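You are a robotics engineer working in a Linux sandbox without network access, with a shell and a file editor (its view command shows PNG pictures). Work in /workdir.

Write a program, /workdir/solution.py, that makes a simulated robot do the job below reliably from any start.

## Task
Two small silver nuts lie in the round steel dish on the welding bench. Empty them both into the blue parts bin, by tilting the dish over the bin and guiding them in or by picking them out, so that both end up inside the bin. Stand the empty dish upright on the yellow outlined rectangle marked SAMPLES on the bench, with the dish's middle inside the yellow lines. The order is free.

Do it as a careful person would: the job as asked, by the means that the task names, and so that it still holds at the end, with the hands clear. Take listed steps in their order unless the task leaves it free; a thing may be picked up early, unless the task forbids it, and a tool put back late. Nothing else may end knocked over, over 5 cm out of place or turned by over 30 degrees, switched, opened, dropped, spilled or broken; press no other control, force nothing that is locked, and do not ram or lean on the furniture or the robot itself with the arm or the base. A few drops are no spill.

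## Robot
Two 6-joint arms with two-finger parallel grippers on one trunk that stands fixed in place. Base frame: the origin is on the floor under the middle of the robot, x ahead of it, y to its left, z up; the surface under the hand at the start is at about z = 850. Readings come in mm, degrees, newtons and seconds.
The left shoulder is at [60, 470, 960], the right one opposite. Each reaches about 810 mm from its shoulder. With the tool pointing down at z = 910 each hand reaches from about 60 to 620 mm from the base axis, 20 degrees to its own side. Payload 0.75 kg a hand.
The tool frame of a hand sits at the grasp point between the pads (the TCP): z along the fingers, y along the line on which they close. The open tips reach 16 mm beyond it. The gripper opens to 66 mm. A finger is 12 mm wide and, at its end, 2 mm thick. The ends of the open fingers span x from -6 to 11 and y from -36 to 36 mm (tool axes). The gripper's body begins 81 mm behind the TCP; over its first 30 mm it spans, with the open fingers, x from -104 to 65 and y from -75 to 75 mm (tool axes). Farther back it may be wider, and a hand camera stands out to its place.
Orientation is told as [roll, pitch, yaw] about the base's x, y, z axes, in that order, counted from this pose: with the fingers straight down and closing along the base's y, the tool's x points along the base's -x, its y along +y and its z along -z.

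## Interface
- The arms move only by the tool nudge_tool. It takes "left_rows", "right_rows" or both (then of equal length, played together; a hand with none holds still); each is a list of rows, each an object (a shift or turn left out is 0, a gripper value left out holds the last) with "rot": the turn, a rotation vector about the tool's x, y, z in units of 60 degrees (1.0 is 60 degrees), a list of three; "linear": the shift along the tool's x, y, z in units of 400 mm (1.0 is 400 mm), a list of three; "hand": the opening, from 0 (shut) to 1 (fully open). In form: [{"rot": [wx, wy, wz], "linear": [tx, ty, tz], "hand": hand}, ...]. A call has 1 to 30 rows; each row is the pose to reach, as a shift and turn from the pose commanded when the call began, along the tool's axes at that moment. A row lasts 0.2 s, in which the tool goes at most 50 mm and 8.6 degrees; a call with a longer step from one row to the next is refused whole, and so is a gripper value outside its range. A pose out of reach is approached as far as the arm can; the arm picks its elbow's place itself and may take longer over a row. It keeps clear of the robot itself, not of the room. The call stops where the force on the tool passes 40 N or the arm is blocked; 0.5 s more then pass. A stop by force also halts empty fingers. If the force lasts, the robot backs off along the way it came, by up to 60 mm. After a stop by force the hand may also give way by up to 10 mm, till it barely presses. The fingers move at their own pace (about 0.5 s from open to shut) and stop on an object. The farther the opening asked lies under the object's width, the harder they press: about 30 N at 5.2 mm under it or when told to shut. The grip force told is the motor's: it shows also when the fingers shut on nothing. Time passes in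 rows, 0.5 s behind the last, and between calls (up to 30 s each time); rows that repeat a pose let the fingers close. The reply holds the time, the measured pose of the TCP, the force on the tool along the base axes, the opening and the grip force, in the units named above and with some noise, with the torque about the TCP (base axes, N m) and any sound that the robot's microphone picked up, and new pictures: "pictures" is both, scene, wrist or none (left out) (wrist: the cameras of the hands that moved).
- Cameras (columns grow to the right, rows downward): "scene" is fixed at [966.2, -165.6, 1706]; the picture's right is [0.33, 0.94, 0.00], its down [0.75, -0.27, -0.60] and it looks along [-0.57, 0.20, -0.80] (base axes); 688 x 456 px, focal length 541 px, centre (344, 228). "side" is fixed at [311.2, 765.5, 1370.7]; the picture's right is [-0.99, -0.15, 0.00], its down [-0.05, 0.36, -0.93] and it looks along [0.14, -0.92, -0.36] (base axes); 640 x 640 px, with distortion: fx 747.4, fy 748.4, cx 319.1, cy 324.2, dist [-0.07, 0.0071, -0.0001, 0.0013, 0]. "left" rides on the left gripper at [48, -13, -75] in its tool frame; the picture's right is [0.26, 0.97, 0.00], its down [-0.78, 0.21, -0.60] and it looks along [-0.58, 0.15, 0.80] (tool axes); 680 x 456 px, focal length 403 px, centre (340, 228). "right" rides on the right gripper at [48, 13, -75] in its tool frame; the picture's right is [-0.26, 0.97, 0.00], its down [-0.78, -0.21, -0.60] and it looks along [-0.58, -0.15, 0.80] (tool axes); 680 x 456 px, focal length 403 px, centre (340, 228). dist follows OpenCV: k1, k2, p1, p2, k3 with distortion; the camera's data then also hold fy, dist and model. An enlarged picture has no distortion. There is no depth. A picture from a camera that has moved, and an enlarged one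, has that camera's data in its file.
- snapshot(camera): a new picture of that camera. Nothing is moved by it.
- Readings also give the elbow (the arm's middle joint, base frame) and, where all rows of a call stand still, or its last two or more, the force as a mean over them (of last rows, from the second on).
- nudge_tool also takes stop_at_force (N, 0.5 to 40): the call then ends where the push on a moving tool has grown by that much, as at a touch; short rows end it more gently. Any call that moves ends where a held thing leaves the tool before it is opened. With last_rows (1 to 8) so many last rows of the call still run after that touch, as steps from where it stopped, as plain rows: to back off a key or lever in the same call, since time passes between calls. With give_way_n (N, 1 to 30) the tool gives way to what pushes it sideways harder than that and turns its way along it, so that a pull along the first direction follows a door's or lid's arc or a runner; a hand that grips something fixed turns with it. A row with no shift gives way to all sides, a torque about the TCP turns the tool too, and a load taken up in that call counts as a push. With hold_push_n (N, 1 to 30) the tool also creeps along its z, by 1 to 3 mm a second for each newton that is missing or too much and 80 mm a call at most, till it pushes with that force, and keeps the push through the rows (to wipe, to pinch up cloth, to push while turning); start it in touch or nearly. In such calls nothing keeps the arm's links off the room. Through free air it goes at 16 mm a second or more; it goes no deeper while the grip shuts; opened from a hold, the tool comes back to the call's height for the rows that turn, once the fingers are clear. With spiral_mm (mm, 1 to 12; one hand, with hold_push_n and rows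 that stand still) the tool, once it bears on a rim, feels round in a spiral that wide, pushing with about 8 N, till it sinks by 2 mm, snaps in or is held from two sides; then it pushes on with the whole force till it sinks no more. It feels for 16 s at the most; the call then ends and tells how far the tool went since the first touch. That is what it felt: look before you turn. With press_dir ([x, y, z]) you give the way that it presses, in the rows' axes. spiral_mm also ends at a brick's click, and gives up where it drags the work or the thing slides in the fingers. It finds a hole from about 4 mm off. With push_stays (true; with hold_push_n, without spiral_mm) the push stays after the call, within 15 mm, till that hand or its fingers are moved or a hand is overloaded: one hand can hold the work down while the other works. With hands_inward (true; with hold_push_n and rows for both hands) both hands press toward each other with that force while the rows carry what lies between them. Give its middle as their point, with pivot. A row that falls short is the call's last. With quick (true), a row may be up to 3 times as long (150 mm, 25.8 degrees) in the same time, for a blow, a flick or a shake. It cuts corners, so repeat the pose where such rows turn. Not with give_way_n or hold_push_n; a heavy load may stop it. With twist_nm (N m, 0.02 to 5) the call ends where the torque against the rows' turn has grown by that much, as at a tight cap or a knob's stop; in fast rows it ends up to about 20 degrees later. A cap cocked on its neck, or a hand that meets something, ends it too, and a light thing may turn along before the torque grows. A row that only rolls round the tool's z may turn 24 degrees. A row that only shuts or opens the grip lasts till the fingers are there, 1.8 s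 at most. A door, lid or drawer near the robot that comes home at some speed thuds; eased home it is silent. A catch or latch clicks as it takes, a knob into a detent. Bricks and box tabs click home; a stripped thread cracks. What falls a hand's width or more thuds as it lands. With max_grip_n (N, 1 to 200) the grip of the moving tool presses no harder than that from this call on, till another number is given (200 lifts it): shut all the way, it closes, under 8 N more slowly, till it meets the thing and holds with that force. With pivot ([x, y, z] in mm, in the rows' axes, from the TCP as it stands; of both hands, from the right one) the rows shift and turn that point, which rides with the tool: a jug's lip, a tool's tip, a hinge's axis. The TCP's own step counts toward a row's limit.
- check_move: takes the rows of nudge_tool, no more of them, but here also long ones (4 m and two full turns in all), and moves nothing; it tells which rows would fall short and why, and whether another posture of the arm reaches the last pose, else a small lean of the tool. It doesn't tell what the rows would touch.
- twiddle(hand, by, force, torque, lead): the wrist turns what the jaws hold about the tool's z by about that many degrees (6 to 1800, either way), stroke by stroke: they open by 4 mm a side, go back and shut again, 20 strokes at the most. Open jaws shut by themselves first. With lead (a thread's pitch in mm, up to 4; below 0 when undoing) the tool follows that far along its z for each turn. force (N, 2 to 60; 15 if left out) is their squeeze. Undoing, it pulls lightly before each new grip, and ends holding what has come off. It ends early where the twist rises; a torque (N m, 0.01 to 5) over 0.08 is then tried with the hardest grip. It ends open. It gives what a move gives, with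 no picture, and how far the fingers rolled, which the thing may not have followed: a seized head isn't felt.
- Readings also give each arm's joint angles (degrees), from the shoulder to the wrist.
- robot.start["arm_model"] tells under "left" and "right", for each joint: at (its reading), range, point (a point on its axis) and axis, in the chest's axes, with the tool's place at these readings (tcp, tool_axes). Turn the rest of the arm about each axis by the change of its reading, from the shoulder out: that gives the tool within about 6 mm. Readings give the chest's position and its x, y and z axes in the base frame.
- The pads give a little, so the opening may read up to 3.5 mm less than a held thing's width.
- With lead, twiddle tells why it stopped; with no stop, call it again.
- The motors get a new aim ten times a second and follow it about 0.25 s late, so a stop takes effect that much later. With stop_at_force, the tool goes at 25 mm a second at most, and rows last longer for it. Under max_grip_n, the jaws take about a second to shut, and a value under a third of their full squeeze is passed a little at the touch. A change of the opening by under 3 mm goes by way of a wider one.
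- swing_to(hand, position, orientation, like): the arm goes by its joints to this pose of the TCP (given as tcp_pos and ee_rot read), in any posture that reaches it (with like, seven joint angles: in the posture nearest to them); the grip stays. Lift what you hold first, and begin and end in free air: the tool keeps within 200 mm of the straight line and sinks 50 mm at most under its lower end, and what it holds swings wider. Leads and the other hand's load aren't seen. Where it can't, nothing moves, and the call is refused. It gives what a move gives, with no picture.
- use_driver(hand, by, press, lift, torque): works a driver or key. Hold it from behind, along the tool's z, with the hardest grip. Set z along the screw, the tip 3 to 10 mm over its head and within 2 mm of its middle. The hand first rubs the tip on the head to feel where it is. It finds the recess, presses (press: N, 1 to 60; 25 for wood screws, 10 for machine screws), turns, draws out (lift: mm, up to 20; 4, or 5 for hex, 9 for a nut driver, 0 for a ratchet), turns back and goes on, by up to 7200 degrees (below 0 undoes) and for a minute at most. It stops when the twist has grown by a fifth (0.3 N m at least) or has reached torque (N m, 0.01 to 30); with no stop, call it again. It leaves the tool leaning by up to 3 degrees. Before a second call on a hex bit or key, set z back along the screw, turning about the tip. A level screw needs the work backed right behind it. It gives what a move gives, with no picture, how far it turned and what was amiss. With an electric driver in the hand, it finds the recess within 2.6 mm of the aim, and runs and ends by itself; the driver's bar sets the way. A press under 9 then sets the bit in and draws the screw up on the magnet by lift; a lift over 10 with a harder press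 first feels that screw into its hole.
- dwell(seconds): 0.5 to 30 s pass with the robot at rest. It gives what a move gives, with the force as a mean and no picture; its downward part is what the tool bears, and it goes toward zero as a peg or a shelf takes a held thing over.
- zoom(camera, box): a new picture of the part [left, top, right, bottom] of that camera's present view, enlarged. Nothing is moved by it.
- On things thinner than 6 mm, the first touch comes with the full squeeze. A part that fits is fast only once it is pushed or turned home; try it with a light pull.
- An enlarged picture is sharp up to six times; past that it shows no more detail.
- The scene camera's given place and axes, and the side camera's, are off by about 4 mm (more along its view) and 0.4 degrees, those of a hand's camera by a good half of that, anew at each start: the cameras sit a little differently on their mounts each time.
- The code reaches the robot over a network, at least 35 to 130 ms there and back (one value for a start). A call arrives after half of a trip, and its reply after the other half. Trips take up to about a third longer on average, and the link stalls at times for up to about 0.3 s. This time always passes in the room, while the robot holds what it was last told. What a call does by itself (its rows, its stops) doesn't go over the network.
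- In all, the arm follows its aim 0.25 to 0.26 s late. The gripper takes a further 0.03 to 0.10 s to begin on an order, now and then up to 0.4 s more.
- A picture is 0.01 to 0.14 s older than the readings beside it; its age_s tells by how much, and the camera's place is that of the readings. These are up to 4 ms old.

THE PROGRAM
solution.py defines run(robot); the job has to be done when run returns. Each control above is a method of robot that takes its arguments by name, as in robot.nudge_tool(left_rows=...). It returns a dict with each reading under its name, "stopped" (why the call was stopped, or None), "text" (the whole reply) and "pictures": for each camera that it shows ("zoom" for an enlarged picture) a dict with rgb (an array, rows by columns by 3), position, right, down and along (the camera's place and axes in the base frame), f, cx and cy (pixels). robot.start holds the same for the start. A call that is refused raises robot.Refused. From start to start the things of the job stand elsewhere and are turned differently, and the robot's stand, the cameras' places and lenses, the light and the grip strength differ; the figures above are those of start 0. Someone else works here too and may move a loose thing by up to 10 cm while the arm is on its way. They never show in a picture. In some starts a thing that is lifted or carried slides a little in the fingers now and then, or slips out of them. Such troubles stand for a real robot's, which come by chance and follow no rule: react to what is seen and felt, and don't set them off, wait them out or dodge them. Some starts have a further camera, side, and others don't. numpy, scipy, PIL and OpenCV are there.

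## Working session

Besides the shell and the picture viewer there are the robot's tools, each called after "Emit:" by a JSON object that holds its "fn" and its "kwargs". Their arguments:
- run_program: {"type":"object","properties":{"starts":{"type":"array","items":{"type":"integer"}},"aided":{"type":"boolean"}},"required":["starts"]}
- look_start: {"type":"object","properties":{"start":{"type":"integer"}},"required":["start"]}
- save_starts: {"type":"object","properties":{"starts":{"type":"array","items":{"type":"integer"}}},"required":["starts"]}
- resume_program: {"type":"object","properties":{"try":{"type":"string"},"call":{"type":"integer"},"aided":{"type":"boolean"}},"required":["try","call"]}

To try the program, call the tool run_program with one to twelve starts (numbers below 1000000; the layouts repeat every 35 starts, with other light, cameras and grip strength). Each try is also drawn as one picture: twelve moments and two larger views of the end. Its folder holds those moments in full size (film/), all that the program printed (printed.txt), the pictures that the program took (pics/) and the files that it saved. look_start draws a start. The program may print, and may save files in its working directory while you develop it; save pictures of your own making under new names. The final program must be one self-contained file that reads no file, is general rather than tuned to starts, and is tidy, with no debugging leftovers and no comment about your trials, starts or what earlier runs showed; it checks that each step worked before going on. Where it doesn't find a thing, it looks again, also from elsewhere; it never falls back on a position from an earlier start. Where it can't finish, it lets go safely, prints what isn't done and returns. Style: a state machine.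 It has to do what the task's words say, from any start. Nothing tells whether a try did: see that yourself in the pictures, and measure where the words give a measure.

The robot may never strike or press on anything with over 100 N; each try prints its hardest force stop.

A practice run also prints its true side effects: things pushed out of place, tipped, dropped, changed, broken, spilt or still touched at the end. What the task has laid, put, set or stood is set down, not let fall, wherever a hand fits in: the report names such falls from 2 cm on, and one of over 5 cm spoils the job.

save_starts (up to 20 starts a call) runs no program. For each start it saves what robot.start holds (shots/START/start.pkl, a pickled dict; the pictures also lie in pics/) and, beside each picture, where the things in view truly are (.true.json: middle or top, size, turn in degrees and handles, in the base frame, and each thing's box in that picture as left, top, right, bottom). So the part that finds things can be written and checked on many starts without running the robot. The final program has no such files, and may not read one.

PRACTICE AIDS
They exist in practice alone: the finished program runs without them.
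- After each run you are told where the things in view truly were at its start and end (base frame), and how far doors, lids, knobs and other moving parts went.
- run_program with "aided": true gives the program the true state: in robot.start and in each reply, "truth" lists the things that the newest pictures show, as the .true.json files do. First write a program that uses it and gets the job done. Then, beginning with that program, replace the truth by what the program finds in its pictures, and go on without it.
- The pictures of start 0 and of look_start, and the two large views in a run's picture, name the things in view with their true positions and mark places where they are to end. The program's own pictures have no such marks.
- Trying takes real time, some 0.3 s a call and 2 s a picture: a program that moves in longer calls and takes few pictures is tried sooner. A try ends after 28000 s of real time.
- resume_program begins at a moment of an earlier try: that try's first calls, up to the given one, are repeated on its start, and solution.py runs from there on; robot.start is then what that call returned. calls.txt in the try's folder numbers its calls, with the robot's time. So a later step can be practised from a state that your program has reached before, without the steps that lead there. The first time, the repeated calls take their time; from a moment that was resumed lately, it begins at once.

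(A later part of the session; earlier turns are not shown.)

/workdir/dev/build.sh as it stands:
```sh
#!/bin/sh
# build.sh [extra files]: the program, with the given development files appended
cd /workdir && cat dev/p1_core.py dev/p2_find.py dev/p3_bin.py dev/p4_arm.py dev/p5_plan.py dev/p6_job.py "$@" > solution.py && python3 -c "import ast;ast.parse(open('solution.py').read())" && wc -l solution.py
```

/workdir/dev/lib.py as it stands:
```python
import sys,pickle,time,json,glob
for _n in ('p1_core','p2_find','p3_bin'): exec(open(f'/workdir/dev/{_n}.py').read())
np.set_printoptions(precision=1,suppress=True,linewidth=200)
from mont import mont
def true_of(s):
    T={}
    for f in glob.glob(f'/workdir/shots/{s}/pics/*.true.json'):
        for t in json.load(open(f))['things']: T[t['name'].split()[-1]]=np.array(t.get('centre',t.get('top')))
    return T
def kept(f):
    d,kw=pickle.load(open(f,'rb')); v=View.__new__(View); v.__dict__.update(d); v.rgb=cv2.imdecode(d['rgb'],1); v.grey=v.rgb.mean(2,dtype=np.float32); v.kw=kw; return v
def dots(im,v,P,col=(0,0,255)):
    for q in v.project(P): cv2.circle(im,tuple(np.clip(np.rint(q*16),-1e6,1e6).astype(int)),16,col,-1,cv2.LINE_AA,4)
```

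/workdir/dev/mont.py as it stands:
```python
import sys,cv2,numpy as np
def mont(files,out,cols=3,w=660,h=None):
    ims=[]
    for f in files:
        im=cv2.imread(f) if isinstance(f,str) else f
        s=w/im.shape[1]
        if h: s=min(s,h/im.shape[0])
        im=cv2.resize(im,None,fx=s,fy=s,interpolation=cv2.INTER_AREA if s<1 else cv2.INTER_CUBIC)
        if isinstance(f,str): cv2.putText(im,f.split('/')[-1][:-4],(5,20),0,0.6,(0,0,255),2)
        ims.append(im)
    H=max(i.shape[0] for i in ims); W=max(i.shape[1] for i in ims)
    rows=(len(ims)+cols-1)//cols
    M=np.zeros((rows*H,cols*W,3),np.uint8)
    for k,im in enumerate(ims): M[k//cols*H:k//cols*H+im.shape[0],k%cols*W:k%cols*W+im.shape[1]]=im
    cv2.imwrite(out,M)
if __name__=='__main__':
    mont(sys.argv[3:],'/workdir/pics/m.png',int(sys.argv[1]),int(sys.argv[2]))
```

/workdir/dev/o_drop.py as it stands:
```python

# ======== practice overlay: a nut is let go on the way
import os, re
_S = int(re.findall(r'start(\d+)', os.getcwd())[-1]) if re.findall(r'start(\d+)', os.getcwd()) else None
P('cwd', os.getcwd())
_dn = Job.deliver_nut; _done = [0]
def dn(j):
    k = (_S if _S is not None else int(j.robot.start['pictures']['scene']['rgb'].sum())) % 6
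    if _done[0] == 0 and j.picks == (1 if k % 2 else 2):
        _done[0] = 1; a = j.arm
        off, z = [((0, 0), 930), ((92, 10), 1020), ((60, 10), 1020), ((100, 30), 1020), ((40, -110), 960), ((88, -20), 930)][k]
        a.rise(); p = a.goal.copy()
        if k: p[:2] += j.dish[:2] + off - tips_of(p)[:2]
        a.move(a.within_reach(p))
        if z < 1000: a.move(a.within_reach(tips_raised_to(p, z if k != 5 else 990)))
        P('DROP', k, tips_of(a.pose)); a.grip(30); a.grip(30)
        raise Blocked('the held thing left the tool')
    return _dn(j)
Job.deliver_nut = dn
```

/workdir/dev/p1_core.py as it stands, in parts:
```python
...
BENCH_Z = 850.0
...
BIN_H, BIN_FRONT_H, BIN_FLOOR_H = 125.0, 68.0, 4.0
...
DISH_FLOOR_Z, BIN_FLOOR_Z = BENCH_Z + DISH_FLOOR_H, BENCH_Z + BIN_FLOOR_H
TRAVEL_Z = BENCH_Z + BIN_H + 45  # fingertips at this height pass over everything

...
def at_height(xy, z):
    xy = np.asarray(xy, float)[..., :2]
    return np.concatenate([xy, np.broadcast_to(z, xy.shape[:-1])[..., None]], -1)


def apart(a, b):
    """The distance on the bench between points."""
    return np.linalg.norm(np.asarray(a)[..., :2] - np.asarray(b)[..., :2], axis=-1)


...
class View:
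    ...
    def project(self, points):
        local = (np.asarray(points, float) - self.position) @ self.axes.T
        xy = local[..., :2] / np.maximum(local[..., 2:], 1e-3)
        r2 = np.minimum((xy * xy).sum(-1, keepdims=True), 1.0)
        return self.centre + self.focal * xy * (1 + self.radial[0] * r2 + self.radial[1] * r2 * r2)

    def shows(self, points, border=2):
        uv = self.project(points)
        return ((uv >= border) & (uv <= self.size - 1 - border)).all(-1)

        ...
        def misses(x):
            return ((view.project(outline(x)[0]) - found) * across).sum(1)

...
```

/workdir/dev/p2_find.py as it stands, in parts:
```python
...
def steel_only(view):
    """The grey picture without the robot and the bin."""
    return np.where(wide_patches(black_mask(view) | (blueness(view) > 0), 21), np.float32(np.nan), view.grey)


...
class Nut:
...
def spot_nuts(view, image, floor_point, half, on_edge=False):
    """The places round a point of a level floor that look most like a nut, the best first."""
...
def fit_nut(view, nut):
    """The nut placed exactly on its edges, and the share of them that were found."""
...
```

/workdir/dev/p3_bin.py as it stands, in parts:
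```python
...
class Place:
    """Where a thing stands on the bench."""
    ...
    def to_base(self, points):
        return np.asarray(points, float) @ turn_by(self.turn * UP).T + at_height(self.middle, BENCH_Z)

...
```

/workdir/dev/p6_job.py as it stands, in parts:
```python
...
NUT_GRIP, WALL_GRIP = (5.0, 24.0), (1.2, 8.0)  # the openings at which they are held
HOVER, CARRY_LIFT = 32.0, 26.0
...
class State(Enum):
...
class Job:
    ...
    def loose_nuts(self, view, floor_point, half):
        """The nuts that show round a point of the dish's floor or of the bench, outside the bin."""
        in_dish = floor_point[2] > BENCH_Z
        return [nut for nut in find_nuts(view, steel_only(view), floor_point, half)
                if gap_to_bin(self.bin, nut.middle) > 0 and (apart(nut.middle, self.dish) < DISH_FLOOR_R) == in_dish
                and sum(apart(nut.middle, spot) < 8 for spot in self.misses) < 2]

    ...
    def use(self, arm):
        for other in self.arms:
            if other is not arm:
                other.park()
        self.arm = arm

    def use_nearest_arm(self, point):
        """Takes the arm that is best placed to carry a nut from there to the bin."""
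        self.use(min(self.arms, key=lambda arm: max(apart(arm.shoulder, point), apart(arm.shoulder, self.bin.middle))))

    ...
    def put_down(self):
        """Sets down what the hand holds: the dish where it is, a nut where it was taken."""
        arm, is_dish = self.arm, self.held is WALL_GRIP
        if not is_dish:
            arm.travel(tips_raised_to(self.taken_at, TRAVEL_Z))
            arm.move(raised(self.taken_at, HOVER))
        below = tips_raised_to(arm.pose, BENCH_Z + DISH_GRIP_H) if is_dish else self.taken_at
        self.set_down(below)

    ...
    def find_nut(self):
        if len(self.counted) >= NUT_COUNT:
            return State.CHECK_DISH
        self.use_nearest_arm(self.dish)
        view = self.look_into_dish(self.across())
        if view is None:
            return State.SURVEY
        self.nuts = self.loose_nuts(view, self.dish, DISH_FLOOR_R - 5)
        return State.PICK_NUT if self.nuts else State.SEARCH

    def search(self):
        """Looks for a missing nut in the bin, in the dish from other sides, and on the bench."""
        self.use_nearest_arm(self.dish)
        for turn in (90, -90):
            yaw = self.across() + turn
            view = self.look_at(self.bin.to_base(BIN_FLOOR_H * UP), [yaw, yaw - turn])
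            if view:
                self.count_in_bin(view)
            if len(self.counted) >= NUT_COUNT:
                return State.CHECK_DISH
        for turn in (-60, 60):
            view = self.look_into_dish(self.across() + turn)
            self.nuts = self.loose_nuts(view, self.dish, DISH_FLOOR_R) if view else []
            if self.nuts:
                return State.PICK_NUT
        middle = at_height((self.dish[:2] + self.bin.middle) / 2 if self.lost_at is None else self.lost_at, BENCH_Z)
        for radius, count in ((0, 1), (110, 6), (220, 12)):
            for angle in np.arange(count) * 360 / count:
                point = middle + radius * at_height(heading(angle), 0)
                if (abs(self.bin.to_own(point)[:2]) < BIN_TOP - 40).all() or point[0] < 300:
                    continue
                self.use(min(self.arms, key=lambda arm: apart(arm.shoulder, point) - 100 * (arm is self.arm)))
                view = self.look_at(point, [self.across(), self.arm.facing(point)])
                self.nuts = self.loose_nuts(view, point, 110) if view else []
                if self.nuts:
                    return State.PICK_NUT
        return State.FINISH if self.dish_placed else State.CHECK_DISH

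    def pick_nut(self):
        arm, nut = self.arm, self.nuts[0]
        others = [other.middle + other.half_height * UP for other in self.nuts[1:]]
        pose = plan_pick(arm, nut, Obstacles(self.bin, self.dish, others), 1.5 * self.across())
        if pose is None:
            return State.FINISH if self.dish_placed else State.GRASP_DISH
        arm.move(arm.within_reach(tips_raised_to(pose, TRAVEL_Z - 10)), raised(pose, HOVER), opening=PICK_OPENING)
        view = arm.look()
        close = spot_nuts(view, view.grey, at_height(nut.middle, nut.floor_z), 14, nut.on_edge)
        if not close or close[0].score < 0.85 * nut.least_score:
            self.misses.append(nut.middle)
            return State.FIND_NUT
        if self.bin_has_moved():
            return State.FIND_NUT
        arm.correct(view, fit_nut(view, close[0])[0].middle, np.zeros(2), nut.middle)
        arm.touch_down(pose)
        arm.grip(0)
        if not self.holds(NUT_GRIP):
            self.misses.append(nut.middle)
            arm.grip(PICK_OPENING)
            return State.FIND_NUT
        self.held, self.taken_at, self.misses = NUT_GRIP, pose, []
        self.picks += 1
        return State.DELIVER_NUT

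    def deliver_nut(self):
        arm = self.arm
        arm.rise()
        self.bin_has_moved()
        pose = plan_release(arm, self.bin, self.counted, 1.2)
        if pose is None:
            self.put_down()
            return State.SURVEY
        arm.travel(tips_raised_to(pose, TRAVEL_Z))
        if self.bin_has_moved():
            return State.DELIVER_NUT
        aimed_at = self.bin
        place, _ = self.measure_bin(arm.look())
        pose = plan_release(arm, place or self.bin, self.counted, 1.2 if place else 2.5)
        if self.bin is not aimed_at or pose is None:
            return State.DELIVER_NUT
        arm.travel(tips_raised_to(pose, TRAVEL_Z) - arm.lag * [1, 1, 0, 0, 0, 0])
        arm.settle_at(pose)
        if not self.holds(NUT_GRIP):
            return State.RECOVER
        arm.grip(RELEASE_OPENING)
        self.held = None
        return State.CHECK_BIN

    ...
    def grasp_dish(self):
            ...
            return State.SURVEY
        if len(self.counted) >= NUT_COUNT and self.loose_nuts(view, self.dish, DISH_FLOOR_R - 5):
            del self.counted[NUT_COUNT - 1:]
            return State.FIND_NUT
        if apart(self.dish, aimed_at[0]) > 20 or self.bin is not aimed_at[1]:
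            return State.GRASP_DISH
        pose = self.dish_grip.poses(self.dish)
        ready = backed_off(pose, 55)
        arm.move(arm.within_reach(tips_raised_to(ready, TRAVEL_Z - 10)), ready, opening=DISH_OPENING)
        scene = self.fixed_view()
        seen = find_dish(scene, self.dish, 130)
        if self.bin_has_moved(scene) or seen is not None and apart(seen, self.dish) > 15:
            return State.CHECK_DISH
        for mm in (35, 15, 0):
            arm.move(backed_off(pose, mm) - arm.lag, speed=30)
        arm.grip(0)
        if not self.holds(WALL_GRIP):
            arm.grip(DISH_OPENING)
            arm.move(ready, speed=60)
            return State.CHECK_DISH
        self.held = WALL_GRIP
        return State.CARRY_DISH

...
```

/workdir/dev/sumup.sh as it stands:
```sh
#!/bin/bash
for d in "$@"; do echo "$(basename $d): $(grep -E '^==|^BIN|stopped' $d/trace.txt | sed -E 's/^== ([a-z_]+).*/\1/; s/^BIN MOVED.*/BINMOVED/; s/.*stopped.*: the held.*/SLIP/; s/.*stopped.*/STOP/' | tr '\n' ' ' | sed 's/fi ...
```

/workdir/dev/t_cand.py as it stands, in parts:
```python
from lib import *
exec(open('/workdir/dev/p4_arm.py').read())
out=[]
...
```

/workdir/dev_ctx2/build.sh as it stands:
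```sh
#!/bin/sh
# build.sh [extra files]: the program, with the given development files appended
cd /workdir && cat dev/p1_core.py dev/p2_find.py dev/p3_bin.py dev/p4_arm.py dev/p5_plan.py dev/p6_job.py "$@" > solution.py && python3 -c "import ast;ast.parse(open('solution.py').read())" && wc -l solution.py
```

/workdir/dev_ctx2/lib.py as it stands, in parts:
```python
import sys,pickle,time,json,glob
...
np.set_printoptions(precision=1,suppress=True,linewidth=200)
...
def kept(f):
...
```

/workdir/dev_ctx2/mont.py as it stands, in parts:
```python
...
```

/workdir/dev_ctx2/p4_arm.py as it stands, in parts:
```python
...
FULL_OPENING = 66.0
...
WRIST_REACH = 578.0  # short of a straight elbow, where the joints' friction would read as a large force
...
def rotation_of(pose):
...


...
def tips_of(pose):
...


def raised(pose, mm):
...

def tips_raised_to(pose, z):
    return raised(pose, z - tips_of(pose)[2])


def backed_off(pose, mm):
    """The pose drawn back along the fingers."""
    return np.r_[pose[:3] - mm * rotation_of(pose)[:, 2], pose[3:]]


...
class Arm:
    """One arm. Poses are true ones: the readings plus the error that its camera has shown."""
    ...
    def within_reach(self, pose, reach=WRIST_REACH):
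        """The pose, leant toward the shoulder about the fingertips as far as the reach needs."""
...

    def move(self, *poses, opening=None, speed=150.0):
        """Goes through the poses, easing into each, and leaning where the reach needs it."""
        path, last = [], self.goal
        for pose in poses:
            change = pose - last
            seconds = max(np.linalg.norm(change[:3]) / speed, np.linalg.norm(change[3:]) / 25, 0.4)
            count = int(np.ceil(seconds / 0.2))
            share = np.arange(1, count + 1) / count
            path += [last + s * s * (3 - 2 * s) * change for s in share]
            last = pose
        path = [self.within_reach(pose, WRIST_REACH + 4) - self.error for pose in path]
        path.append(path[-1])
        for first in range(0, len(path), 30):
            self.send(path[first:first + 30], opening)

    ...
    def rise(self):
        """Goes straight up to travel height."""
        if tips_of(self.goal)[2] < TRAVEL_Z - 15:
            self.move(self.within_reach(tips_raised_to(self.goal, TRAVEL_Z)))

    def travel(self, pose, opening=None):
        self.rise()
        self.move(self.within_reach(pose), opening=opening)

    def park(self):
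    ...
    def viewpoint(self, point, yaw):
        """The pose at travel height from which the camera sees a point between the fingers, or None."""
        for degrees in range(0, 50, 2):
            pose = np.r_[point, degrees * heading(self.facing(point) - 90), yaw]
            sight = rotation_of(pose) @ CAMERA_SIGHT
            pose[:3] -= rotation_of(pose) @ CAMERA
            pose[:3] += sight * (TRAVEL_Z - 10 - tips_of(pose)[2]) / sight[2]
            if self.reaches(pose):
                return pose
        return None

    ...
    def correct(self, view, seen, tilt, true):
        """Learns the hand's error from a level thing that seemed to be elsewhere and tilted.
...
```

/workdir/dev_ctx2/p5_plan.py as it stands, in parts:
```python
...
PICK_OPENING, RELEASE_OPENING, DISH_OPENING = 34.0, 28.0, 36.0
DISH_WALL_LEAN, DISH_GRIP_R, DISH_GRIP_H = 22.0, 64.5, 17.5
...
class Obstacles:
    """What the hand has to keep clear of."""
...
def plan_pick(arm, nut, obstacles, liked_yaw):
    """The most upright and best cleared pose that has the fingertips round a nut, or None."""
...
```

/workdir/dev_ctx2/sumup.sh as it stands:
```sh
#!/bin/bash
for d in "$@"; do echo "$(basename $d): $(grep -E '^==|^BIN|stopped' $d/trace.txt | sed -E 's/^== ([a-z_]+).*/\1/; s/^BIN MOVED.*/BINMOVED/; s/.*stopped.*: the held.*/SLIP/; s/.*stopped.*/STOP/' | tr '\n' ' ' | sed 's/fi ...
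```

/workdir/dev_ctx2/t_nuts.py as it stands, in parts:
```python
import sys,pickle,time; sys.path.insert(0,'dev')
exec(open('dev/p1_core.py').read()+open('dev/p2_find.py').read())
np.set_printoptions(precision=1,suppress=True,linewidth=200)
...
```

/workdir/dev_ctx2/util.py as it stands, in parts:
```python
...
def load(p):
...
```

View /workdir/pics/m.png

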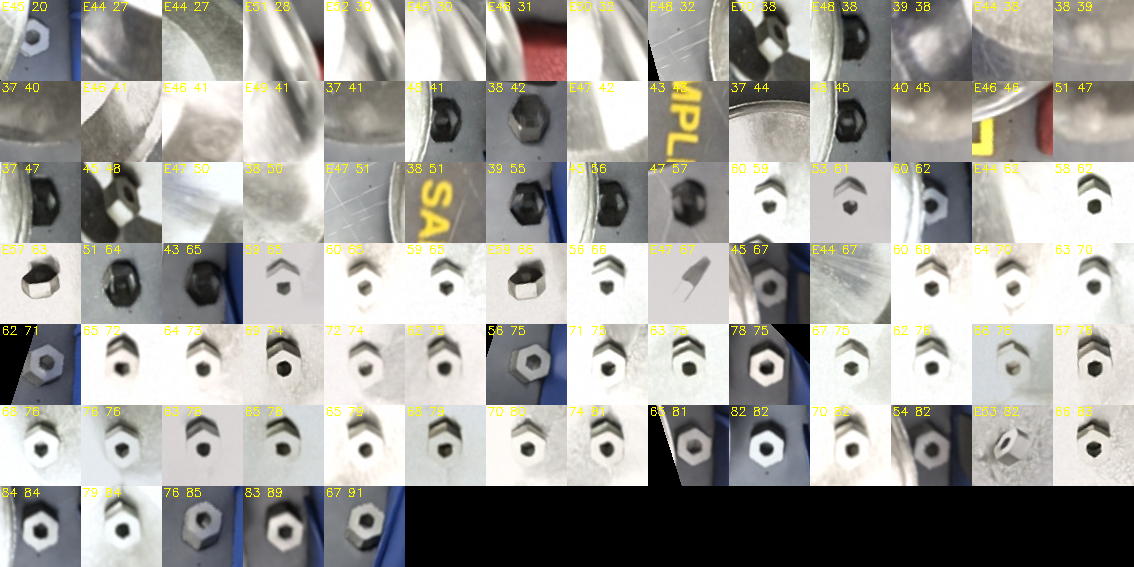

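View /workdir/start0/pics/000_scene.png

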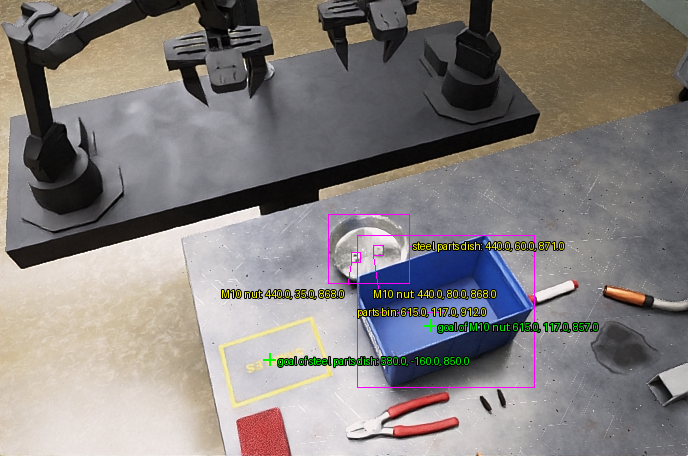

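View /workdir/runs/010_start11/film.png

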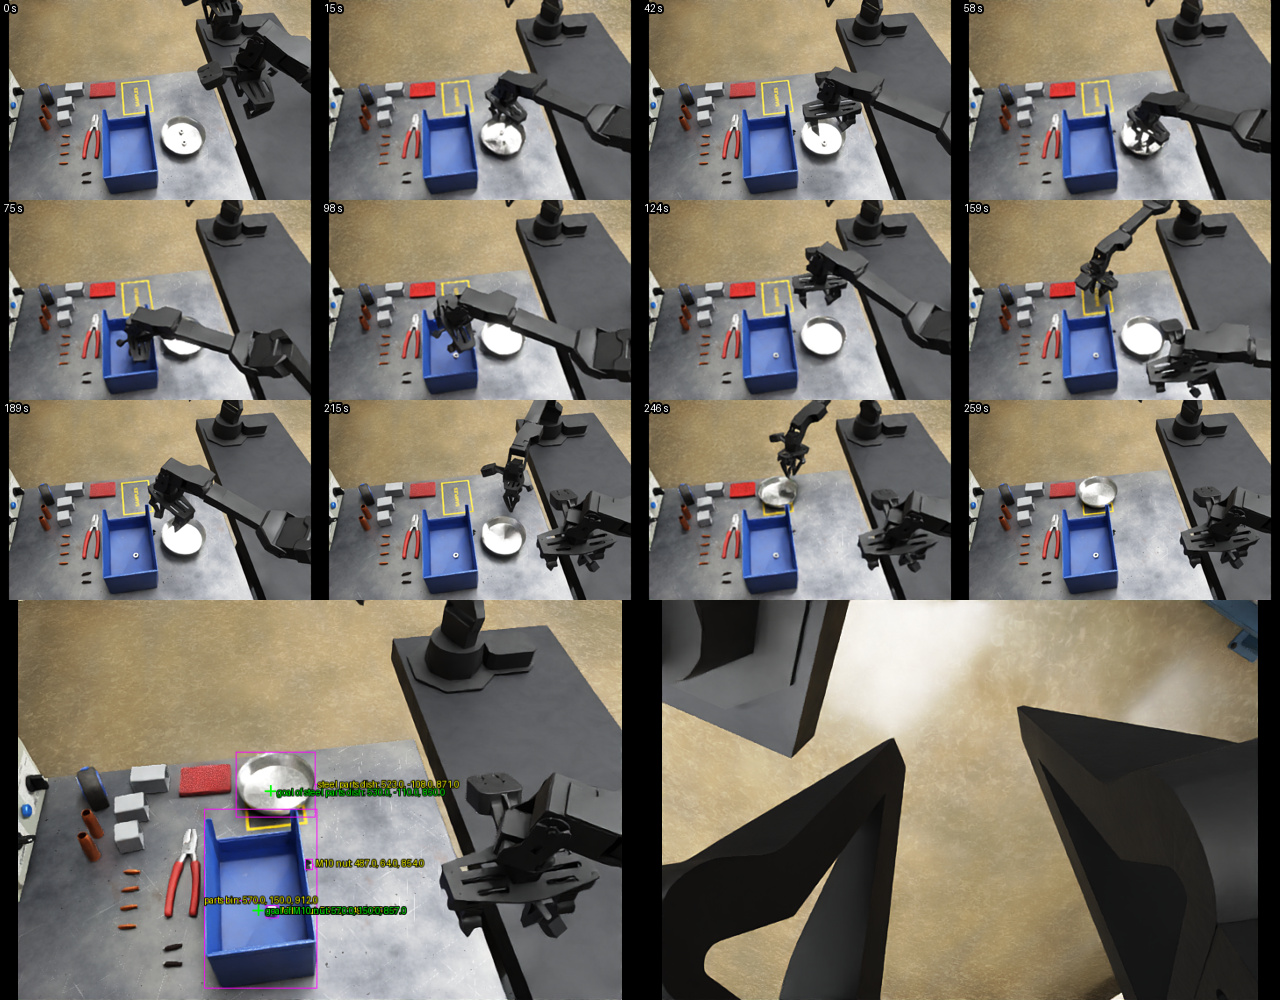

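```bash
cd /workdir; python3 - <<'E'
p='dev/p1_core.py'; s=open(p).read()
s=s.replace("TRAVEL_Z = BENCH_Z + BIN_H + 45  # fingertips at this height pass over everything","TRAVEL_Z = BENCH_Z + BIN_H + 48  # fingertips aimed at this height pass over everything")
open(p,'w').write(s)

p='dev/p4_arm.py'; s=open(p).read()
s=s.replace('''    def move(self, *poses, opening=None, speed=150.0):
        """Goes through the poses, easing into each, and leaning where the reach needs it."""
        path, last = [], self.goal
        for pose in poses:
            change = pose - last
            seconds = max(np.linalg.norm(change[:3]) / speed, np.linalg.norm(change[3:]) / 25, 0.4)
            count = int(np.ceil(seconds / 0.2))
            share = np.arange(1, count + 1) / count
            path += [last + s * s * (3 - 2 * s) * change for s in share]
            last = pose
        path = [self.within_reach(pose, WRIST_REACH + 4) - self.error for pose in path]
        path.append(path[-1])
''','''    def aloft(self, pose):
        """The pose, raised till its lower finger is at travel height, and within reach."""
        for _ in range(2):
            pose = self.within_reach(raised(pose, max(TRAVEL_Z - lower_finger_z(pose), 0)))
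        return pose

    def move(self, pose, opening=None, speed=150.0, aloft=False):
        """Eases to a pose along a straight line, leaning where the reach needs it."""
        change = pose - self.goal
        seconds = max(np.linalg.norm(change[:3]) / speed, np.linalg.norm(change[3:]) / 25, 0.4)
        shares = np.linspace(0, 1, int(np.ceil(seconds / 0.2)) + 1)[1:]
        path = [self.goal + s * s * (3 - 2 * s) * change for s in [*shares, 1]]
        path = [(self.aloft(on) if aloft else self.within_reach(on, WRIST_REACH + 4)) - self.error for on in path]
''')
s=s.replace('''        if tips_of(self.goal)[2] < TRAVEL_Z - 15:
            self.move(self.within_reach(tips_raised_to(self.goal, TRAVEL_Z)))

    def travel(self, pose, opening=None):
        self.rise()
        self.move(self.within_reach(pose), opening=opening)
''','''        if lower_finger_z(self.goal) < TRAVEL_Z - 10:
            self.move(self.aloft(self.goal))

    def travel(self, pose, opening=None):
        """Goes over everything on the bench to a pose, or to above it if it is low."""
        self.rise()
        self.move(self.aloft(pose), opening, aloft=True)
''')
s=s.replace('''def backed_off(pose, mm):''','''def lower_finger_z(pose):
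    return tips_of(pose)[2] - FULL_OPENING / 2 * abs(rotation_of(pose)[2, 1])


def backed_off(pose, mm):''')
s=s.replace('''def tips_raised_to(pose, z):
    return raised(pose, z - tips_of(pose)[2])


''','')
s=s.replace("pose[:3] += sight * (TRAVEL_Z - 10 - tips_of(pose)[2]) / sight[2]","pose[:3] += sight * (TRAVEL_Z - lower_finger_z(pose)) / sight[2]")
open(p,'w').write(s)

p='dev/p6_job.py'; s=open(p).read()
s=s.replace('''            arm.travel(tips_raised_to(self.taken_at, TRAVEL_Z))
''','''            arm.travel(self.taken_at)
''')
s=s.replace('''below = tips_raised_to(arm.pose, BENCH_Z + DISH_GRIP_H) if is_dish else self.taken_at''','''below = raised(arm.pose, BENCH_Z + DISH_GRIP_H - tips_of(arm.pose)[2]) if is_dish else self.taken_at''')
s=s.replace('''        arm.move(arm.within_reach(tips_raised_to(pose, TRAVEL_Z - 10)), raised(pose, HOVER), opening=PICK_OPENING)
''','''        arm.travel(pose, PICK_OPENING)
        arm.move(raised(pose, HOVER))
''')
s=s.replace("arm.travel(tips_raised_to(pose, TRAVEL_Z))","arm.travel(pose)")
s=s.replace("arm.travel(tips_raised_to(pose, TRAVEL_Z) - arm.lag * [1, 1, 0, 0, 0, 0])","arm.travel(pose - arm.lag * [1, 1, 0, 0, 0, 0])")
s=s.replace('''        arm.move(arm.within_reach(tips_raised_to(ready, TRAVEL_Z - 10)), ready, opening=DISH_OPENING)
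''','''        arm.travel(ready, DISH_OPENING)
        arm.move(ready)
''')
s=s.replace('''                and sum(apart(nut.middle, spot) < 8 for spot in self.misses) < 2]''','''                and sum(apart(nut.middle, spot) < 10 for spot in self.misses) < 2 and fit_nut(view, nut)[1] > 0.52]''')
s=s.replace('''            return State.FINISH if self.dish_placed else State.GRASP_DISH
        arm.travel''','''            self.misses.append(nut.middle)
            return State.FIND_NUT if self.dish_placed else State.GRASP_DISH
        arm.travel''')
s=s.replace('''        if not close or close[0].score < 0.85 * nut.least_score:
''','''        seen, share = fit_nut(view, close[0]) if close else (None, 0)
        if share < 0.5 or seen.score < 0.85 * seen.least_score:
''')
s=s.replace("arm.correct(view, fit_nut(view, close[0])[0].middle, np.zeros(2), nut.middle)","arm.correct(view, seen.middle, np.zeros(2), nut.middle)")
s=s.replace('''                self.use(min(self.arms, key=lambda arm: apart(arm.shoulder, point) - 100 * (arm is self.arm)))
''','''                self.use_nearest_arm(point)
''')
s=s.replace('''        self.use_nearest_arm(self.dish)
        for turn in (90, -90):''','''        self.use_nearest_arm(self.bin.middle)
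        for turn in (90, -90):''')
s=s.replace('''        for turn in (-60, 60):
            view = self.look_into_dish''','''        self.use_nearest_arm(self.dish)
        for turn in (-60, 60):
            view = self.look_into_dish''')
s=s.replace('''        self.held = WALL_GRIP
''','''        self.held, self.misses = WALL_GRIP, []
''')
open(p,'w').write(s)
E
grep -n tips_raised_to dev/p*.py; cd dev; cat > t_wall.py <<'E'
from lib import *
for _n in ('p4_arm','p5_plan'): exec(open(f'/workdir/dev/{_n}.py').read())
class R: start=pickle.load(open('/workdir/shots/0/start.pkl','rb'))
L,Rr=Arm(R,'left'),Arm(R,'right')
for d in [(390,10),(390,110),(440,10),(440,60),(440,110)]:
    d=np.array(d,float); b=Place(d+[180,40],0.); out=[]
    for dy in (-80,-40,0):
      for gap in (8.5,12,20):
        n=Nut(np.r_[b.middle+[-70-gap,dy],854],0.,False)
        p=plan_pick(L,n,Obstacles(b,d+[140,-220]),-135); out.append('--' if p is None else '%2.0f'%np.linalg.norm(p[3:5]))
      out.append('|')
    print(d,*out, L.viewpoint(at_height(d,864),-90), L.viewpoint(b.to_base([0,0,4]),-90),L.viewpoint(b.to_base([0,0,4]),-180))
E
python3 t_wall.py
```

```text
[390.  10.] 40 40 44 | 40 44 44 | 40 40 44 | [ 386.4   88.4 1039.7   -1.6   -1.2  -90. ] [ 525.7  178.4 1045.9  -10.2  -12.4  -90. ] [ 564.3  119.5 1046.5  -20.3  -24.7 -180. ]
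[390. 110.] 40 40 44 | 40 40 44 | 40 40 44 | [ 390.  182. 1039.   -0.   -0.  -90.] [ 541.1  252.5 1043.9   -5.3   -8.5  -90. ] [ 577.7  191.7 1043.7  -12.8  -20.3 -180. ]
[440.  10.] 48 40 44 | 40 44 44 | 40 44 44 | [ 427.9  101.2 1041.4   -4.6   -3.8  -90. ] [ 560.6  191.6 1047.7  -12.   -16.   -90. ] [ 594.6  129.7 1046.3  -22.8  -30.4 -180. ]
[440.  60.] 40 44 44 | 40 44 44 | 40 40 44 | [ 435.8  137.9 1039.9   -1.5   -1.4  -90. ] [ 565.4  229.6 1047.2   -9.9  -15.   -90. ] [ 601.3  163.7 1045.   -18.7  -28.4 -180. ]
[440. 110.] 40 40 44 | 40 40 44 | 40 40 44 | [ 440.  182. 1039.   -0.   -0.  -90.] [ 570.5  268.7 1046.7   -7.9  -13.9  -90. ] [ 608.7  199.3 1043.7  -14.9  -26.  -180. ]
```

```bash
cd /workdir; dev/build.sh dev/hooks.py dev/o_drop.py
```

```text
1325 solution.py
```

Emit:
{"fn": "run_program", "kwargs": {"starts": [11,1,17,13,20,22], "aided": true}}

```text
start 11: the program crashed; ended at 31 s after 21 calls; force stops 0; side effects: nut is still touched; picture: runs/011_start11/film.png
truly, at the start (base frame, mm): M10 nut middle [390.0, 130.0, 868.0], turned -90.0 degrees; parts bin middle [570.0, 150.0, 912.0], turned 0.0 degrees; M10 nut middle [390.0, 85.0, 868.0], turned -90.0 degrees; steel parts dish middle [390.0, 110.0, 871.0], turned -90.0 degrees; yellow marked square top [530.0, -110.0, 850.0], turned -90.0 degrees
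truly, at the end (base frame, mm): M10 nut middle [390.0, 131.0, 868.0], turned -91.0 degrees; parts bin middle [570.0, 150.0, 912.0], turned 0.0 degrees; M10 nut middle [477.0, 88.0, 1028.0], turned -90.0 degrees; steel parts dish middle [390.0, 111.0, 871.0], turned -91.0 degrees; yellow marked square top [530.0, -110.0, 850.0], turned -90.0 degrees; pliers middle [687.0, 50.0, 858.0], turned -96.0 degrees; burnt contact tip middle [714.0, 187.0, 854.0], turned 6.0 degrees; burnt contact tip middle [714.0, 215.0, 854.0], turned -8.0 degrees; marker pen middle [575.0, 375.0, 859.0], turned -88.0 degrees; scouring pad middle [660.0, -160.0, 856.0], turned -2.0 degrees; new contact tip middle [790.0, 105.0, 854.0], turned 3.0 degrees; new contact tip middle [790.0, 70.0, 854.0], turned 3.0 degrees; new contact tip middle [790.0, 140.0, 854.0], turned -4.0 degrees; new contact tip middle [790.0, 35.0, 854.0], turned -8.0 degrees; aluminium offcut middle [795.0, -30.0, 870.0], turned -83.0 degrees; aluminium offcut middle [795.0, -95.0, 870.0], turned -85.0 degrees
Traceback (most recent call last):
  File "solution.py", line 1249, in run
    Job(robot).run()
    ~~~~~~~~~~~~~~^^
  File "solution.py", line 902, in run
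    state = getattr(self, state.name.lower())()
  File "solution.py", line 1321, in dn
    if z < 1000: a.move(a.within_reach(tips_raised_to(p, z if k != 5 else 990)))
                                       ^^^^^^^^^^^^^^
NameError: name 'tips_raised_to' is not defined

start 1: the program ran to its end; ended at 295 s after 189 calls; force stops 0; side effects: none; picture: runs/011_start1/film.png
truly, at the start (base frame, mm): M10 nut middle [390.0, 30.0, 868.0], turned -90.0 degrees; parts bin middle [570.0, 50.0, 912.0], turned 0.0 degrees; M10 nut middle [390.0, -15.0, 868.0], turned -90.0 degrees; steel parts dish middle [390.0, 10.0, 871.0], turned -90.0 degrees; yellow marked square top [530.0, -210.0, 850.0], turned -90.0 degrees
truly, at the end (base frame, mm): M10 nut middle [591.0, 97.0, 858.0], turned -23.0 degrees; parts bin middle [570.0, 50.0, 912.0], turned 0.0 degrees; M10 nut middle [488.0, 10.0, 854.0], turned 152.0 degrees; steel parts dish middle [527.0, -200.0, 871.0], turned -110.0 degrees; yellow marked square top [530.0, -210.0, 850.0], turned -90.0 degrees; scouring pad middle [660.0, -260.0, 856.0], turned -2.0 degrees
truly, parts that move: brush start button slides from 0 (shut) to 4 (open) mm: -0 at the start, -0 to -0 on the way, -0 at the end; welding torch trigger slides from 0 (shut) to 5 (open) mm: -0 at the start, -0 to -0 on the way, -0 at the end
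DELIVER_NUT was interrupted: the held thing left the tool
Not done: 1 of the nuts can't be seen in the bin.

start 17: the program crashed; ended at 31 s after 21 calls; force stops 0; side effects: nut is still touched; picture: runs/011_start17/film.png
truly, at the start (base frame, mm): M10 nut middle [390.0, 80.0, 868.0], turned -90.0 degrees; parts bin middle [570.0, 100.0, 912.0], turned 0.0 degrees; M10 nut middle [390.0, 35.0, 868.0], turned -90.0 degrees; steel parts dish middle [390.0, 60.0, 871.0], turned -90.0 degrees; yellow marked square top [530.0, -160.0, 850.0], turned -90.0 degrees
truly, at the end (base frame, mm): M10 nut middle [390.0, 80.0, 868.0], turned -90.0 degrees; parts bin middle [570.0, 100.0, 912.0], turned 0.0 degrees; M10 nut middle [475.0, 43.0, 1029.0], turned -90.0 degrees; steel parts dish middle [390.0, 60.0, 871.0], turned -90.0 degrees; yellow marked square top [530.0, -160.0, 850.0], turned -90.0 degrees; pliers middle [687.0, 0.0, 858.0], turned -96.0 degrees; burnt contact tip middle [714.0, 137.0, 854.0], turned 6.0 degrees; burnt contact tip middle [714.0, 165.0, 854.0], turned -8.0 degrees; marker pen middle [575.0, 325.0, 859.0], turned -88.0 degrees; scouring pad middle [660.0, -210.0, 856.0], turned -2.0 degrees; new contact tip middle [790.0, 55.0, 854.0], turned 3.0 degrees; new contact tip middle [790.0, 20.0, 854.0], turned 3.0 degrees; new contact tip middle [790.0, 90.0, 854.0], turned -4.0 degrees; new contact tip middle [790.0, -15.0, 854.0], turned -8.0 degrees; aluminium offcut middle [795.0, -80.0, 870.0], turned -83.0 degrees; aluminium offcut middle [795.0, -145.0, 870.0], turned -85.0 degrees
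Traceback (most recent call last):
  File "solution.py", line 1249, in run
    Job(robot).run()
    ~~~~~~~~~~~~~~^^
  File "solution.py", line 902, in run
    state = getattr(self, state.name.lower())()
  File "solution.py", line 1321, in dn
    if z < 1000: a.move(a.within_reach(tips_raised_to(p, z if k != 5 else 990)))
                                       ^^^^^^^^^^^^^^
NameError: name 'tips_raised_to' is not defined

start 13: the program ran to its end; ended at 319 s after 183 calls; force stops 0; side effects: none; picture: runs/011_start13/film.png
truly, at the start (base frame, mm): M10 nut middle [440.0, 80.0, 868.0], turned -90.0 degrees; parts bin middle [620.0, 100.0, 912.0], turned 0.0 degrees; M10 nut middle [440.0, 35.0, 868.0], turned -90.0 degrees; steel parts dish middle [440.0, 60.0, 871.0], turned -90.0 degrees; yellow marked square top [580.0, -160.0, 850.0], turned -90.0 degrees
truly, at the end (base frame, mm): M10 nut middle [688.0, 152.0, 858.0], turned 97.0 degrees; parts bin middle [633.0, 98.0, 912.0], turned 2.0 degrees; M10 nut middle [641.0, 133.0, 858.0], turned -37.0 degrees; steel parts dish middle [584.0, -157.0, 871.0], turned -112.0 degrees; yellow marked square top [580.0, -160.0, 850.0], turned -90.0 degrees; marker pen middle [625.0, 325.0, 859.0], turned -88.0 degrees
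truly, parts that move: brush start button slides from 0 (shut) to 4 (open) mm: -0 at the start, -0 to -0 on the way, -0 at the end
DELIVER_NUT was interrupted: the held thing left the tool
Done: both nuts are in the bin and the dish stands on the yellow rectangle.

start 20: the program ran to its end; ended at 178 s after 127 calls; force stops 0; side effects: none; picture: runs/011_start20/film.png
truly, at the start (base frame, mm): M10 nut middle [390.0, 130.0, 868.0], turned -90.0 degrees; parts bin middle [570.0, 150.0, 912.0], turned 0.0 degrees; M10 nut middle [390.0, 85.0, 868.0], turned -90.0 degrees; steel parts dish middle [390.0, 110.0, 871.0], turned -90.0 degrees; yellow marked square top [530.0, -110.0, 850.0], turned -90.0 degrees
truly, at the end (base frame, mm): M10 nut middle [544.0, 161.0, 858.0], turned -160.0 degrees; parts bin middle [570.0, 150.0, 912.0], turned 0.0 degrees; M10 nut middle [547.0, 186.0, 858.0], turned -117.0 degrees; steel parts dish middle [525.0, -111.0, 871.0], turned -106.0 degrees; yellow marked square top [530.0, -110.0, 850.0], turned -90.0 degrees; marker pen middle [575.0, 375.0, 859.0], turned -88.0 degrees
DELIVER_NUT was interrupted: the held thing left the tool
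Done: both nuts are in the bin and the dish stands on the yellow rectangle.

start 22: the program crashed; ended at 78 s after 52 calls; force stops 0; side effects: nut is still touched; picture: runs/011_start22/film.png
truly, at the start (base frame, mm): M10 nut middle [390.0, 130.0, 868.0], turned -90.0 degrees; parts bin middle [570.0, 150.0, 912.0], turned 0.0 degrees; M10 nut middle [390.0, 85.0, 868.0], turned -90.0 degrees; steel parts dish middle [390.0, 110.0, 871.0], turned -90.0 degrees; yellow marked square top [530.0, -110.0, 850.0], turned -90.0 degrees
truly, at the end (base frame, mm): M10 nut middle [550.0, 191.0, 858.0], turned -120.0 degrees; parts bin middle [570.0, 150.0, 912.0], turned 0.0 degrees; M10 nut middle [430.0, 3.0, 1030.0], turned -95.0 degrees; steel parts dish middle [390.0, 111.0, 871.0], turned -90.0 degrees; yellow marked square top [530.0, -110.0, 850.0], turned -90.0 degrees; pliers middle [687.0, 50.0, 858.0], turned -96.0 degrees; scouring pad middle [660.0, -160.0, 856.0], turned -2.0 degrees; burnt contact tip middle [714.0, 187.0, 854.0], turned 6.0 degrees; burnt contact tip middle [714.0, 215.0, 854.0], turned -8.0 degrees; aluminium offcut middle [795.0, -30.0, 870.0], turned -83.0 degrees; new contact tip middle [790.0, 35.0, 854.0], turned -8.0 degrees; new contact tip middle [790.0, 70.0, 854.0], turned 3.0 degrees; aluminium offcut middle [765.0, -165.0, 870.0], turned -91.0 degrees; aluminium offcut middle [795.0, -95.0, 870.0], turned -85.0 degrees; new contact tip middle [790.0, 105.0, 854.0], turned 3.0 degrees; new contact tip middle [790.0, 140.0, 854.0], turned -4.0 degrees
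Traceback (most recent call last):
  File "solution.py", line 1249, in run
    Job(robot).run()
    ~~~~~~~~~~~~~~^^
  File "solution.py", line 902, in run
    state = getattr(self, state.name.lower())()
  File "solution.py", line 1321, in dn
    if z < 1000: a.move(a.within_reach(tips_raised_to(p, z if k != 5 else 990)))
                                       ^^^^^^^^^^^^^^
NameError: name 'tips_raised_to' is not defined
```

```bash
cd /workdir; sed -i 's/tips_raised_to(p, z if k != 5 else 990)/raised(p, (z if k != 5 else 990) - tips_of(p)[2])/' dev/o_drop.py; dev/sumup.sh runs/011_start1 runs/011_start13; awk '/^== search/{f=1} f' runs/011_start1/trace.txt | grep -E "^==|plan_|fit_nut|view .* (left|right)|spot_nuts Nut\(\[4[789][^]]*\] [0-9]+ (EDGE )?0\.[3-9]" | cut -c1-80 | tr -s ' ' | tr '\n' ';'; echo; echo; awk '/^== pick_nut/{n++} n==4' runs/011_start13/trace.txt | grep -vE "spot_bin|view" | cut -c1-170 | head -30;  grep -E "^==|fit_bin|BIN" runs/011_start13/trace.txt | cut -c1-50 | tail -32 | tr -s ' ' | tr '\n' ';'
```

```text
011_start1: survey find_nut pick_nut recover survey NUT find_nut search DISH find_nut search finish 
011_start13: survey find_nut pick_nut recover survey NUT find_nut search pick_nut grasp_dish carry_dish check_dish find_nut search pick_nut BINMOVED find_nut search pick_nut deliver_nut check_bin find_nut check_dish finish 
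== search counted [array([20.9, 49.5, 8. ])]; view 17 left; view 18 left; view 19 left; view 21 left; view 23 left; spot_nuts Nut([477.9 4.1 858.5] 0 EDGE 0.43) Nut([431.5 -62. 858.5] 30 ED; view 24 left; view 25 left; view 26 left; view 27 left; view 28 left; view 29 left; view 30 left; view 31 left; view 32 left; view 33 left; view 34 left; view 35 right; fit_nut Nut([ 534.2 -211.8 854. ] 10 0.42) 0.39; view 36 right; view 37 right; fit_nut Nut([723.9 -35.7 858.5] 169 EDGE 0.53) 0.31;== check_dish counted [array([19.2, 47.3, 8. ])];== grasp_dish counted [array([19.2, 47.3, 8. ])]; plan_spot [ 528. -209.]; plan_dish_grip grip right 0 -90; view 40 right;== carry_dish counted [array([19.2, 47.3, 8. ])]; plan_spot [ 528. -209.];== check_dish counted [array([19.2, 47.3, 8. ])];== find_nut counted [array([19.2, 47.3, 8. ])]; view 49 right;== search counted [array([19.2, 47.3, 8. ])]; view 51 left; spot_nuts Nut([485.5 22. 858. ] 30 0.36) Nut([619.6 -8.1 858. ] 50 0.21) ; view 52 left; view 53 right; view 55 right; view 57 left; spot_nuts Nut([478.8 13.6 854. ] 0 0.36) Nut([446.8 98.2 854. ] 40 0.14) N; spot_nuts Nut([473.8 15.8 858.5] 0 EDGE 0.37) Nut([379.3 43.3 858.5] 30 ED; view 58 left; view 59 left; spot_nuts Nut([472.8 13.9 858.5] 20 EDGE 0.48) Nut([407.6 144.4 858.5] 30 E; view 60 left; view 61 left; view 62 left; view 63 left; view 64 left; view 65 left; view 66 left; view 67 left; view 68 left; view 69 right; view 70 right; view 71 right; fit_nut Nut([713.6 -54.8 858.5] 160 EDGE 0.58) 0.34; fit_nut Nut([718.1 -41.6 858.5] 160 EDGE 0.53) 0.24; fit_nut Nut([709.5 -70.3 858.5] 153 EDGE 0.49) 0.47;== finish counted [array([21. , 50.9, 8. ])];

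== pick_nut counted [array([56.5, 53.4,  8. ])]
    plan_pick [ 517.6   68.1  859.4  -15.   -41.3 -200. ]
  l t=222.3 tips [ 530.7   63.9 1009.8] [ -15.   -41.3 -200. ] lag [  0.8   0.2 -12.8   0.7   1.2   0.2] F [ 15 -17   4] op 34.1 0.1
  l t=224.1 tips [531.4  61.7 887.9] [ -15.   -41.3 -200. ] lag [ 1.3 -1.7  5.8 -0.9 -0.3 -0. ] F [ 2 -4  7] op 34.1 0.1
    spot_nuts Nut([521.   56.9 854. ] 10 0.73) Nut([537.6  58.3 854. ] 10 0.15) Nut([525.   72.7 854. ] 10 0.12)
    fit_nut Nut([520.7  57.1 854. ] 5 0.73) 0.72
    fit_bin Place([629.5  99.7] 1.9) 1.91 [ 0.  -0.1] 0.99
BIN MOVED Place([629.5  99.7] 1.9)
== find_nut counted [array([56.5, 53.4,  8. ])]
  l t=226.3 tips [530.3  61.7 999.7] [ -15.   -41.3 -200. ] lag [  0.6  -2.  -22.8   1.    1.9  -0.5] F [-1  1 -8] op 34.1 0.0
  l t=231.5 tips [ 303.6  352.5 1094.2] [   0.    0. -100.] lag [ 3.2 -0.3 -2.8 -0.3  0.6 -0.6] F [10 -6  4] op 34.1 0.0
  r t=234.3 tips [ 546.6 -254.4 1026. ] [  6.3 -10.2  91.9] lag [-3.5  0.3 -3.  -0.6  0.5  0.7] F [-26 -10 -12] op 65.5 0.2
    fit_bin Place([629.4  99.6] 1.8) 2.12 [ 0.  -0.1] 1.00
    spot_dish 0.78 [ 580.6 -152.4  864. ]
    fit_dish [ 578.4 -152.2  863.2] [ 0.3 -0.1] 0.76
    spot_dish 0.66 [ 575.6 -146.9  864. ]
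    fit_dish [ 575.2 -148.7  864.6] [0.5 0.4] 0.85
    error right [-0.9  4.5  0.3 -0.1 -1.4  0. ] mount [-0.9 -0.8 -2.2] 1.00
    spot_nuts Nut([ 590.7 -105.2  868. ] 0 0.24) Nut([ 549.8 -110.2  868. ] 30 0.23) Nut([ 522.8 -165.1  868. ] 30 0.23)
    spot_nuts Nut([ 631.2 -163.7  872.5] 140 EDGE 0.31) Nut([ 576.3 -107.5  872.5] 170 EDGE 0.29) Nut([ 626.3 -181.3  872.5] 140 EDGE 0.27)
== search counted [array([56.5, 53.4,  8. ])]
  r t=238.2 tips [ 303.6 -352.2 1093.8] [ 0.   0.  91.9] lag [ 3.6  0.9 -3.2 -0.3  0.2 -0.1] F [12  5  8] op 65.5 0.1
  l t=243.2 tips [ 486.2  127.4 1031.1] [ -8.7 -13.4   1.9] lag [-2.2  2.1  2.8 -0.4  0.2  0. ] F [-20  18 -12] op 66.0 0.0
    fit_bin Place([626.4  96.4] 2.8) -4.86 [-0.6 -0.7] 0.86
    error left [ 0.9  7.7 -3.4  1.8  2.8  0. ] mount [-0.5 -0.3 -2.6] 1.00
    spot_nuts Nut([567.6  65.7 858. ] 30 0.19) Nut([668.9  30.6 858. ] 20 0.18) Nut([688.2  28.4 858. ] 20 0.17)
    spot_nuts Nut([565.8  70.2 862.5] 90 EDGE 0.44) Nut([590.6  63.  862.5] 90 EDGE 0.41) Nut([625.2  48.6 862.5] 90 EDGE 0.39)
    spot_nuts Nut([683.8 155.4 858. ] 10 0.43) Nut([678.8 189.1 858. ] 0 0.30) Nut([600.5 231.4 858. ] 10 0.23)
    spot_nuts Nut([680.2 154.5 862.5] 30 EDGE 0.37) Nut([663.5 204.9 862.5] 90 EDGE 0.37) Nut([664.9 153.1 862.5] 90 EDGE 0.34)
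  l t=250.7 tips [ 607.7  158.2 1040. ] [ -17.5  -27.  -161.2] lag [-1.2 -0.3  3.1 -0.8  0.   0.2] F [ 5 -4  8] op 66.0 0.0
 fit_bin Place([617.2 101.6] -0.2) 2.76 [ 0. -; fit_bin Place([617.1 101.8] -0.3) 2.45 [ 0. -; fit_bin Place([617.2 101.7] -0.1) 2.73 [ 0. -0;== check_dish counted [array([56.5, 53.9, 8. ])];== find_nut counted [array([56.5, 53.9, 8. ])]; fit_bin Place([617.3 101.5] -0.2) 2.83 [ 0. -0;== search counted [array([56.5, 53.9, 8. ])]; fit_bin Place([617. 107.9] 1.1) 5.18 [-0. 0.; fit_bin Place([619. 103.3] 1.0) 2.39 [ 0.7 -0; fit_bin Place([617.2 101.6] -0.3) 2.79 [ 0. -0; fit_bin Place([617.2 101.6] -0.3) 2.77 [ 0. -0;== pick_nut counted [array([56.5, 53.4, 8. ])]; fit_bin Place([629.5 99.7] 1.9) 1.91 [ 0. -0;BIN MOVED Place([629.5 99.7] 1.9);== find_nut counted [array([56.5, 53.4, 8. ])]; fit_bin Place([629.4 99.6] 1.8) 2.12 [ 0. -0;== search counted [array([56.5, 53.4, 8. ])]; fit_bin Place([626.4 96.4] 2.8) -4.86 [-0.6 -; fit_bin Place([632. 102.4] 2.9) 5.23 [ 0.4 -0; fit_bin Place([629.6 99.5] 1.9) 2.33 [ 0. -0; fit_bin Place([629.3 99.9] 1.9) 1.95 [ 0. -0;== pick_nut counted [array([55.7, 54.7, 8. ])]; fit_bin Place([629.6 99.8] 1.9) 1.84 [ 0. -0;== deliver_nut counted [array([55.7, 54.7, 8. ])]; fit_bin Place([629.2 99.7] 1.7) 2.05 [ 0. -0; fit_bin Place([629.3 99.8] 1.7) 1.84 [ 0. -0; fit_bin Place([635.5 99. ] 2.6) -0.65 [0.2 1.;== check_bin counted [array([55.7, 54.7, 8. ])]; fit_bin Place([628.4 101.6] 2.4) 0.98 [-0.3 -0;== find_nut counted [array([57.8, 52.4, 8. ]), ar;== check_dish counted [array([57.8, 52.4, 8. ]), ;== finish counted [array([57.8, 52.4, 8. ]), arra;
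```

```bash
cd /workdir/dev; cat > t_v.py <<'E'
from lib import *
P=np.array(eval(sys.argv[1]),float); tiles=[]
for f in sys.argv[2:]:
    v=kept(f); q=np.rint(v.project(P)).astype(int)
    if not v.shows(P,20): continue
    im=cv2.cvtColor(v.rgb,cv2.COLOR_RGB2BGR); m=np.isnan(steel_only(v)).astype(np.uint8)
    im[cv2.morphologyEx(m,cv2.MORPH_GRADIENT,np.ones((2,2)))>0]=(0,0,255)
    t=cv2.resize(cv2.getRectSubPix(im,(110,110),tuple(map(float,q))),(220,220),interpolation=cv2.INTER_CUBIC)
    a=[spot_nuts(v,im2,at_height(P,850),22,False)[:1] for im2 in (steel_only(v),v.grey)]
    cv2.putText(t,f.split('/')[-1][:4]+' '+' '.join('%d/%d'%(100*n[0].score,100*fit_nut(v,n[0])[1]) if n else '-' for n in a),(2,14),0,.5,(0,255,255),1); tiles.append(t)
while len(tiles)%6: tiles.append(tiles[0]*0)
cv2.imwrite('/workdir/pics/m.png',np.vstack([np.hstack(tiles[i:i+6]) for i in range(0,len(tiles),6)]))
E
python3 t_v.py 486,12,854 ../runs/011_start1/v*t_search*
```

```text
(no output)
```

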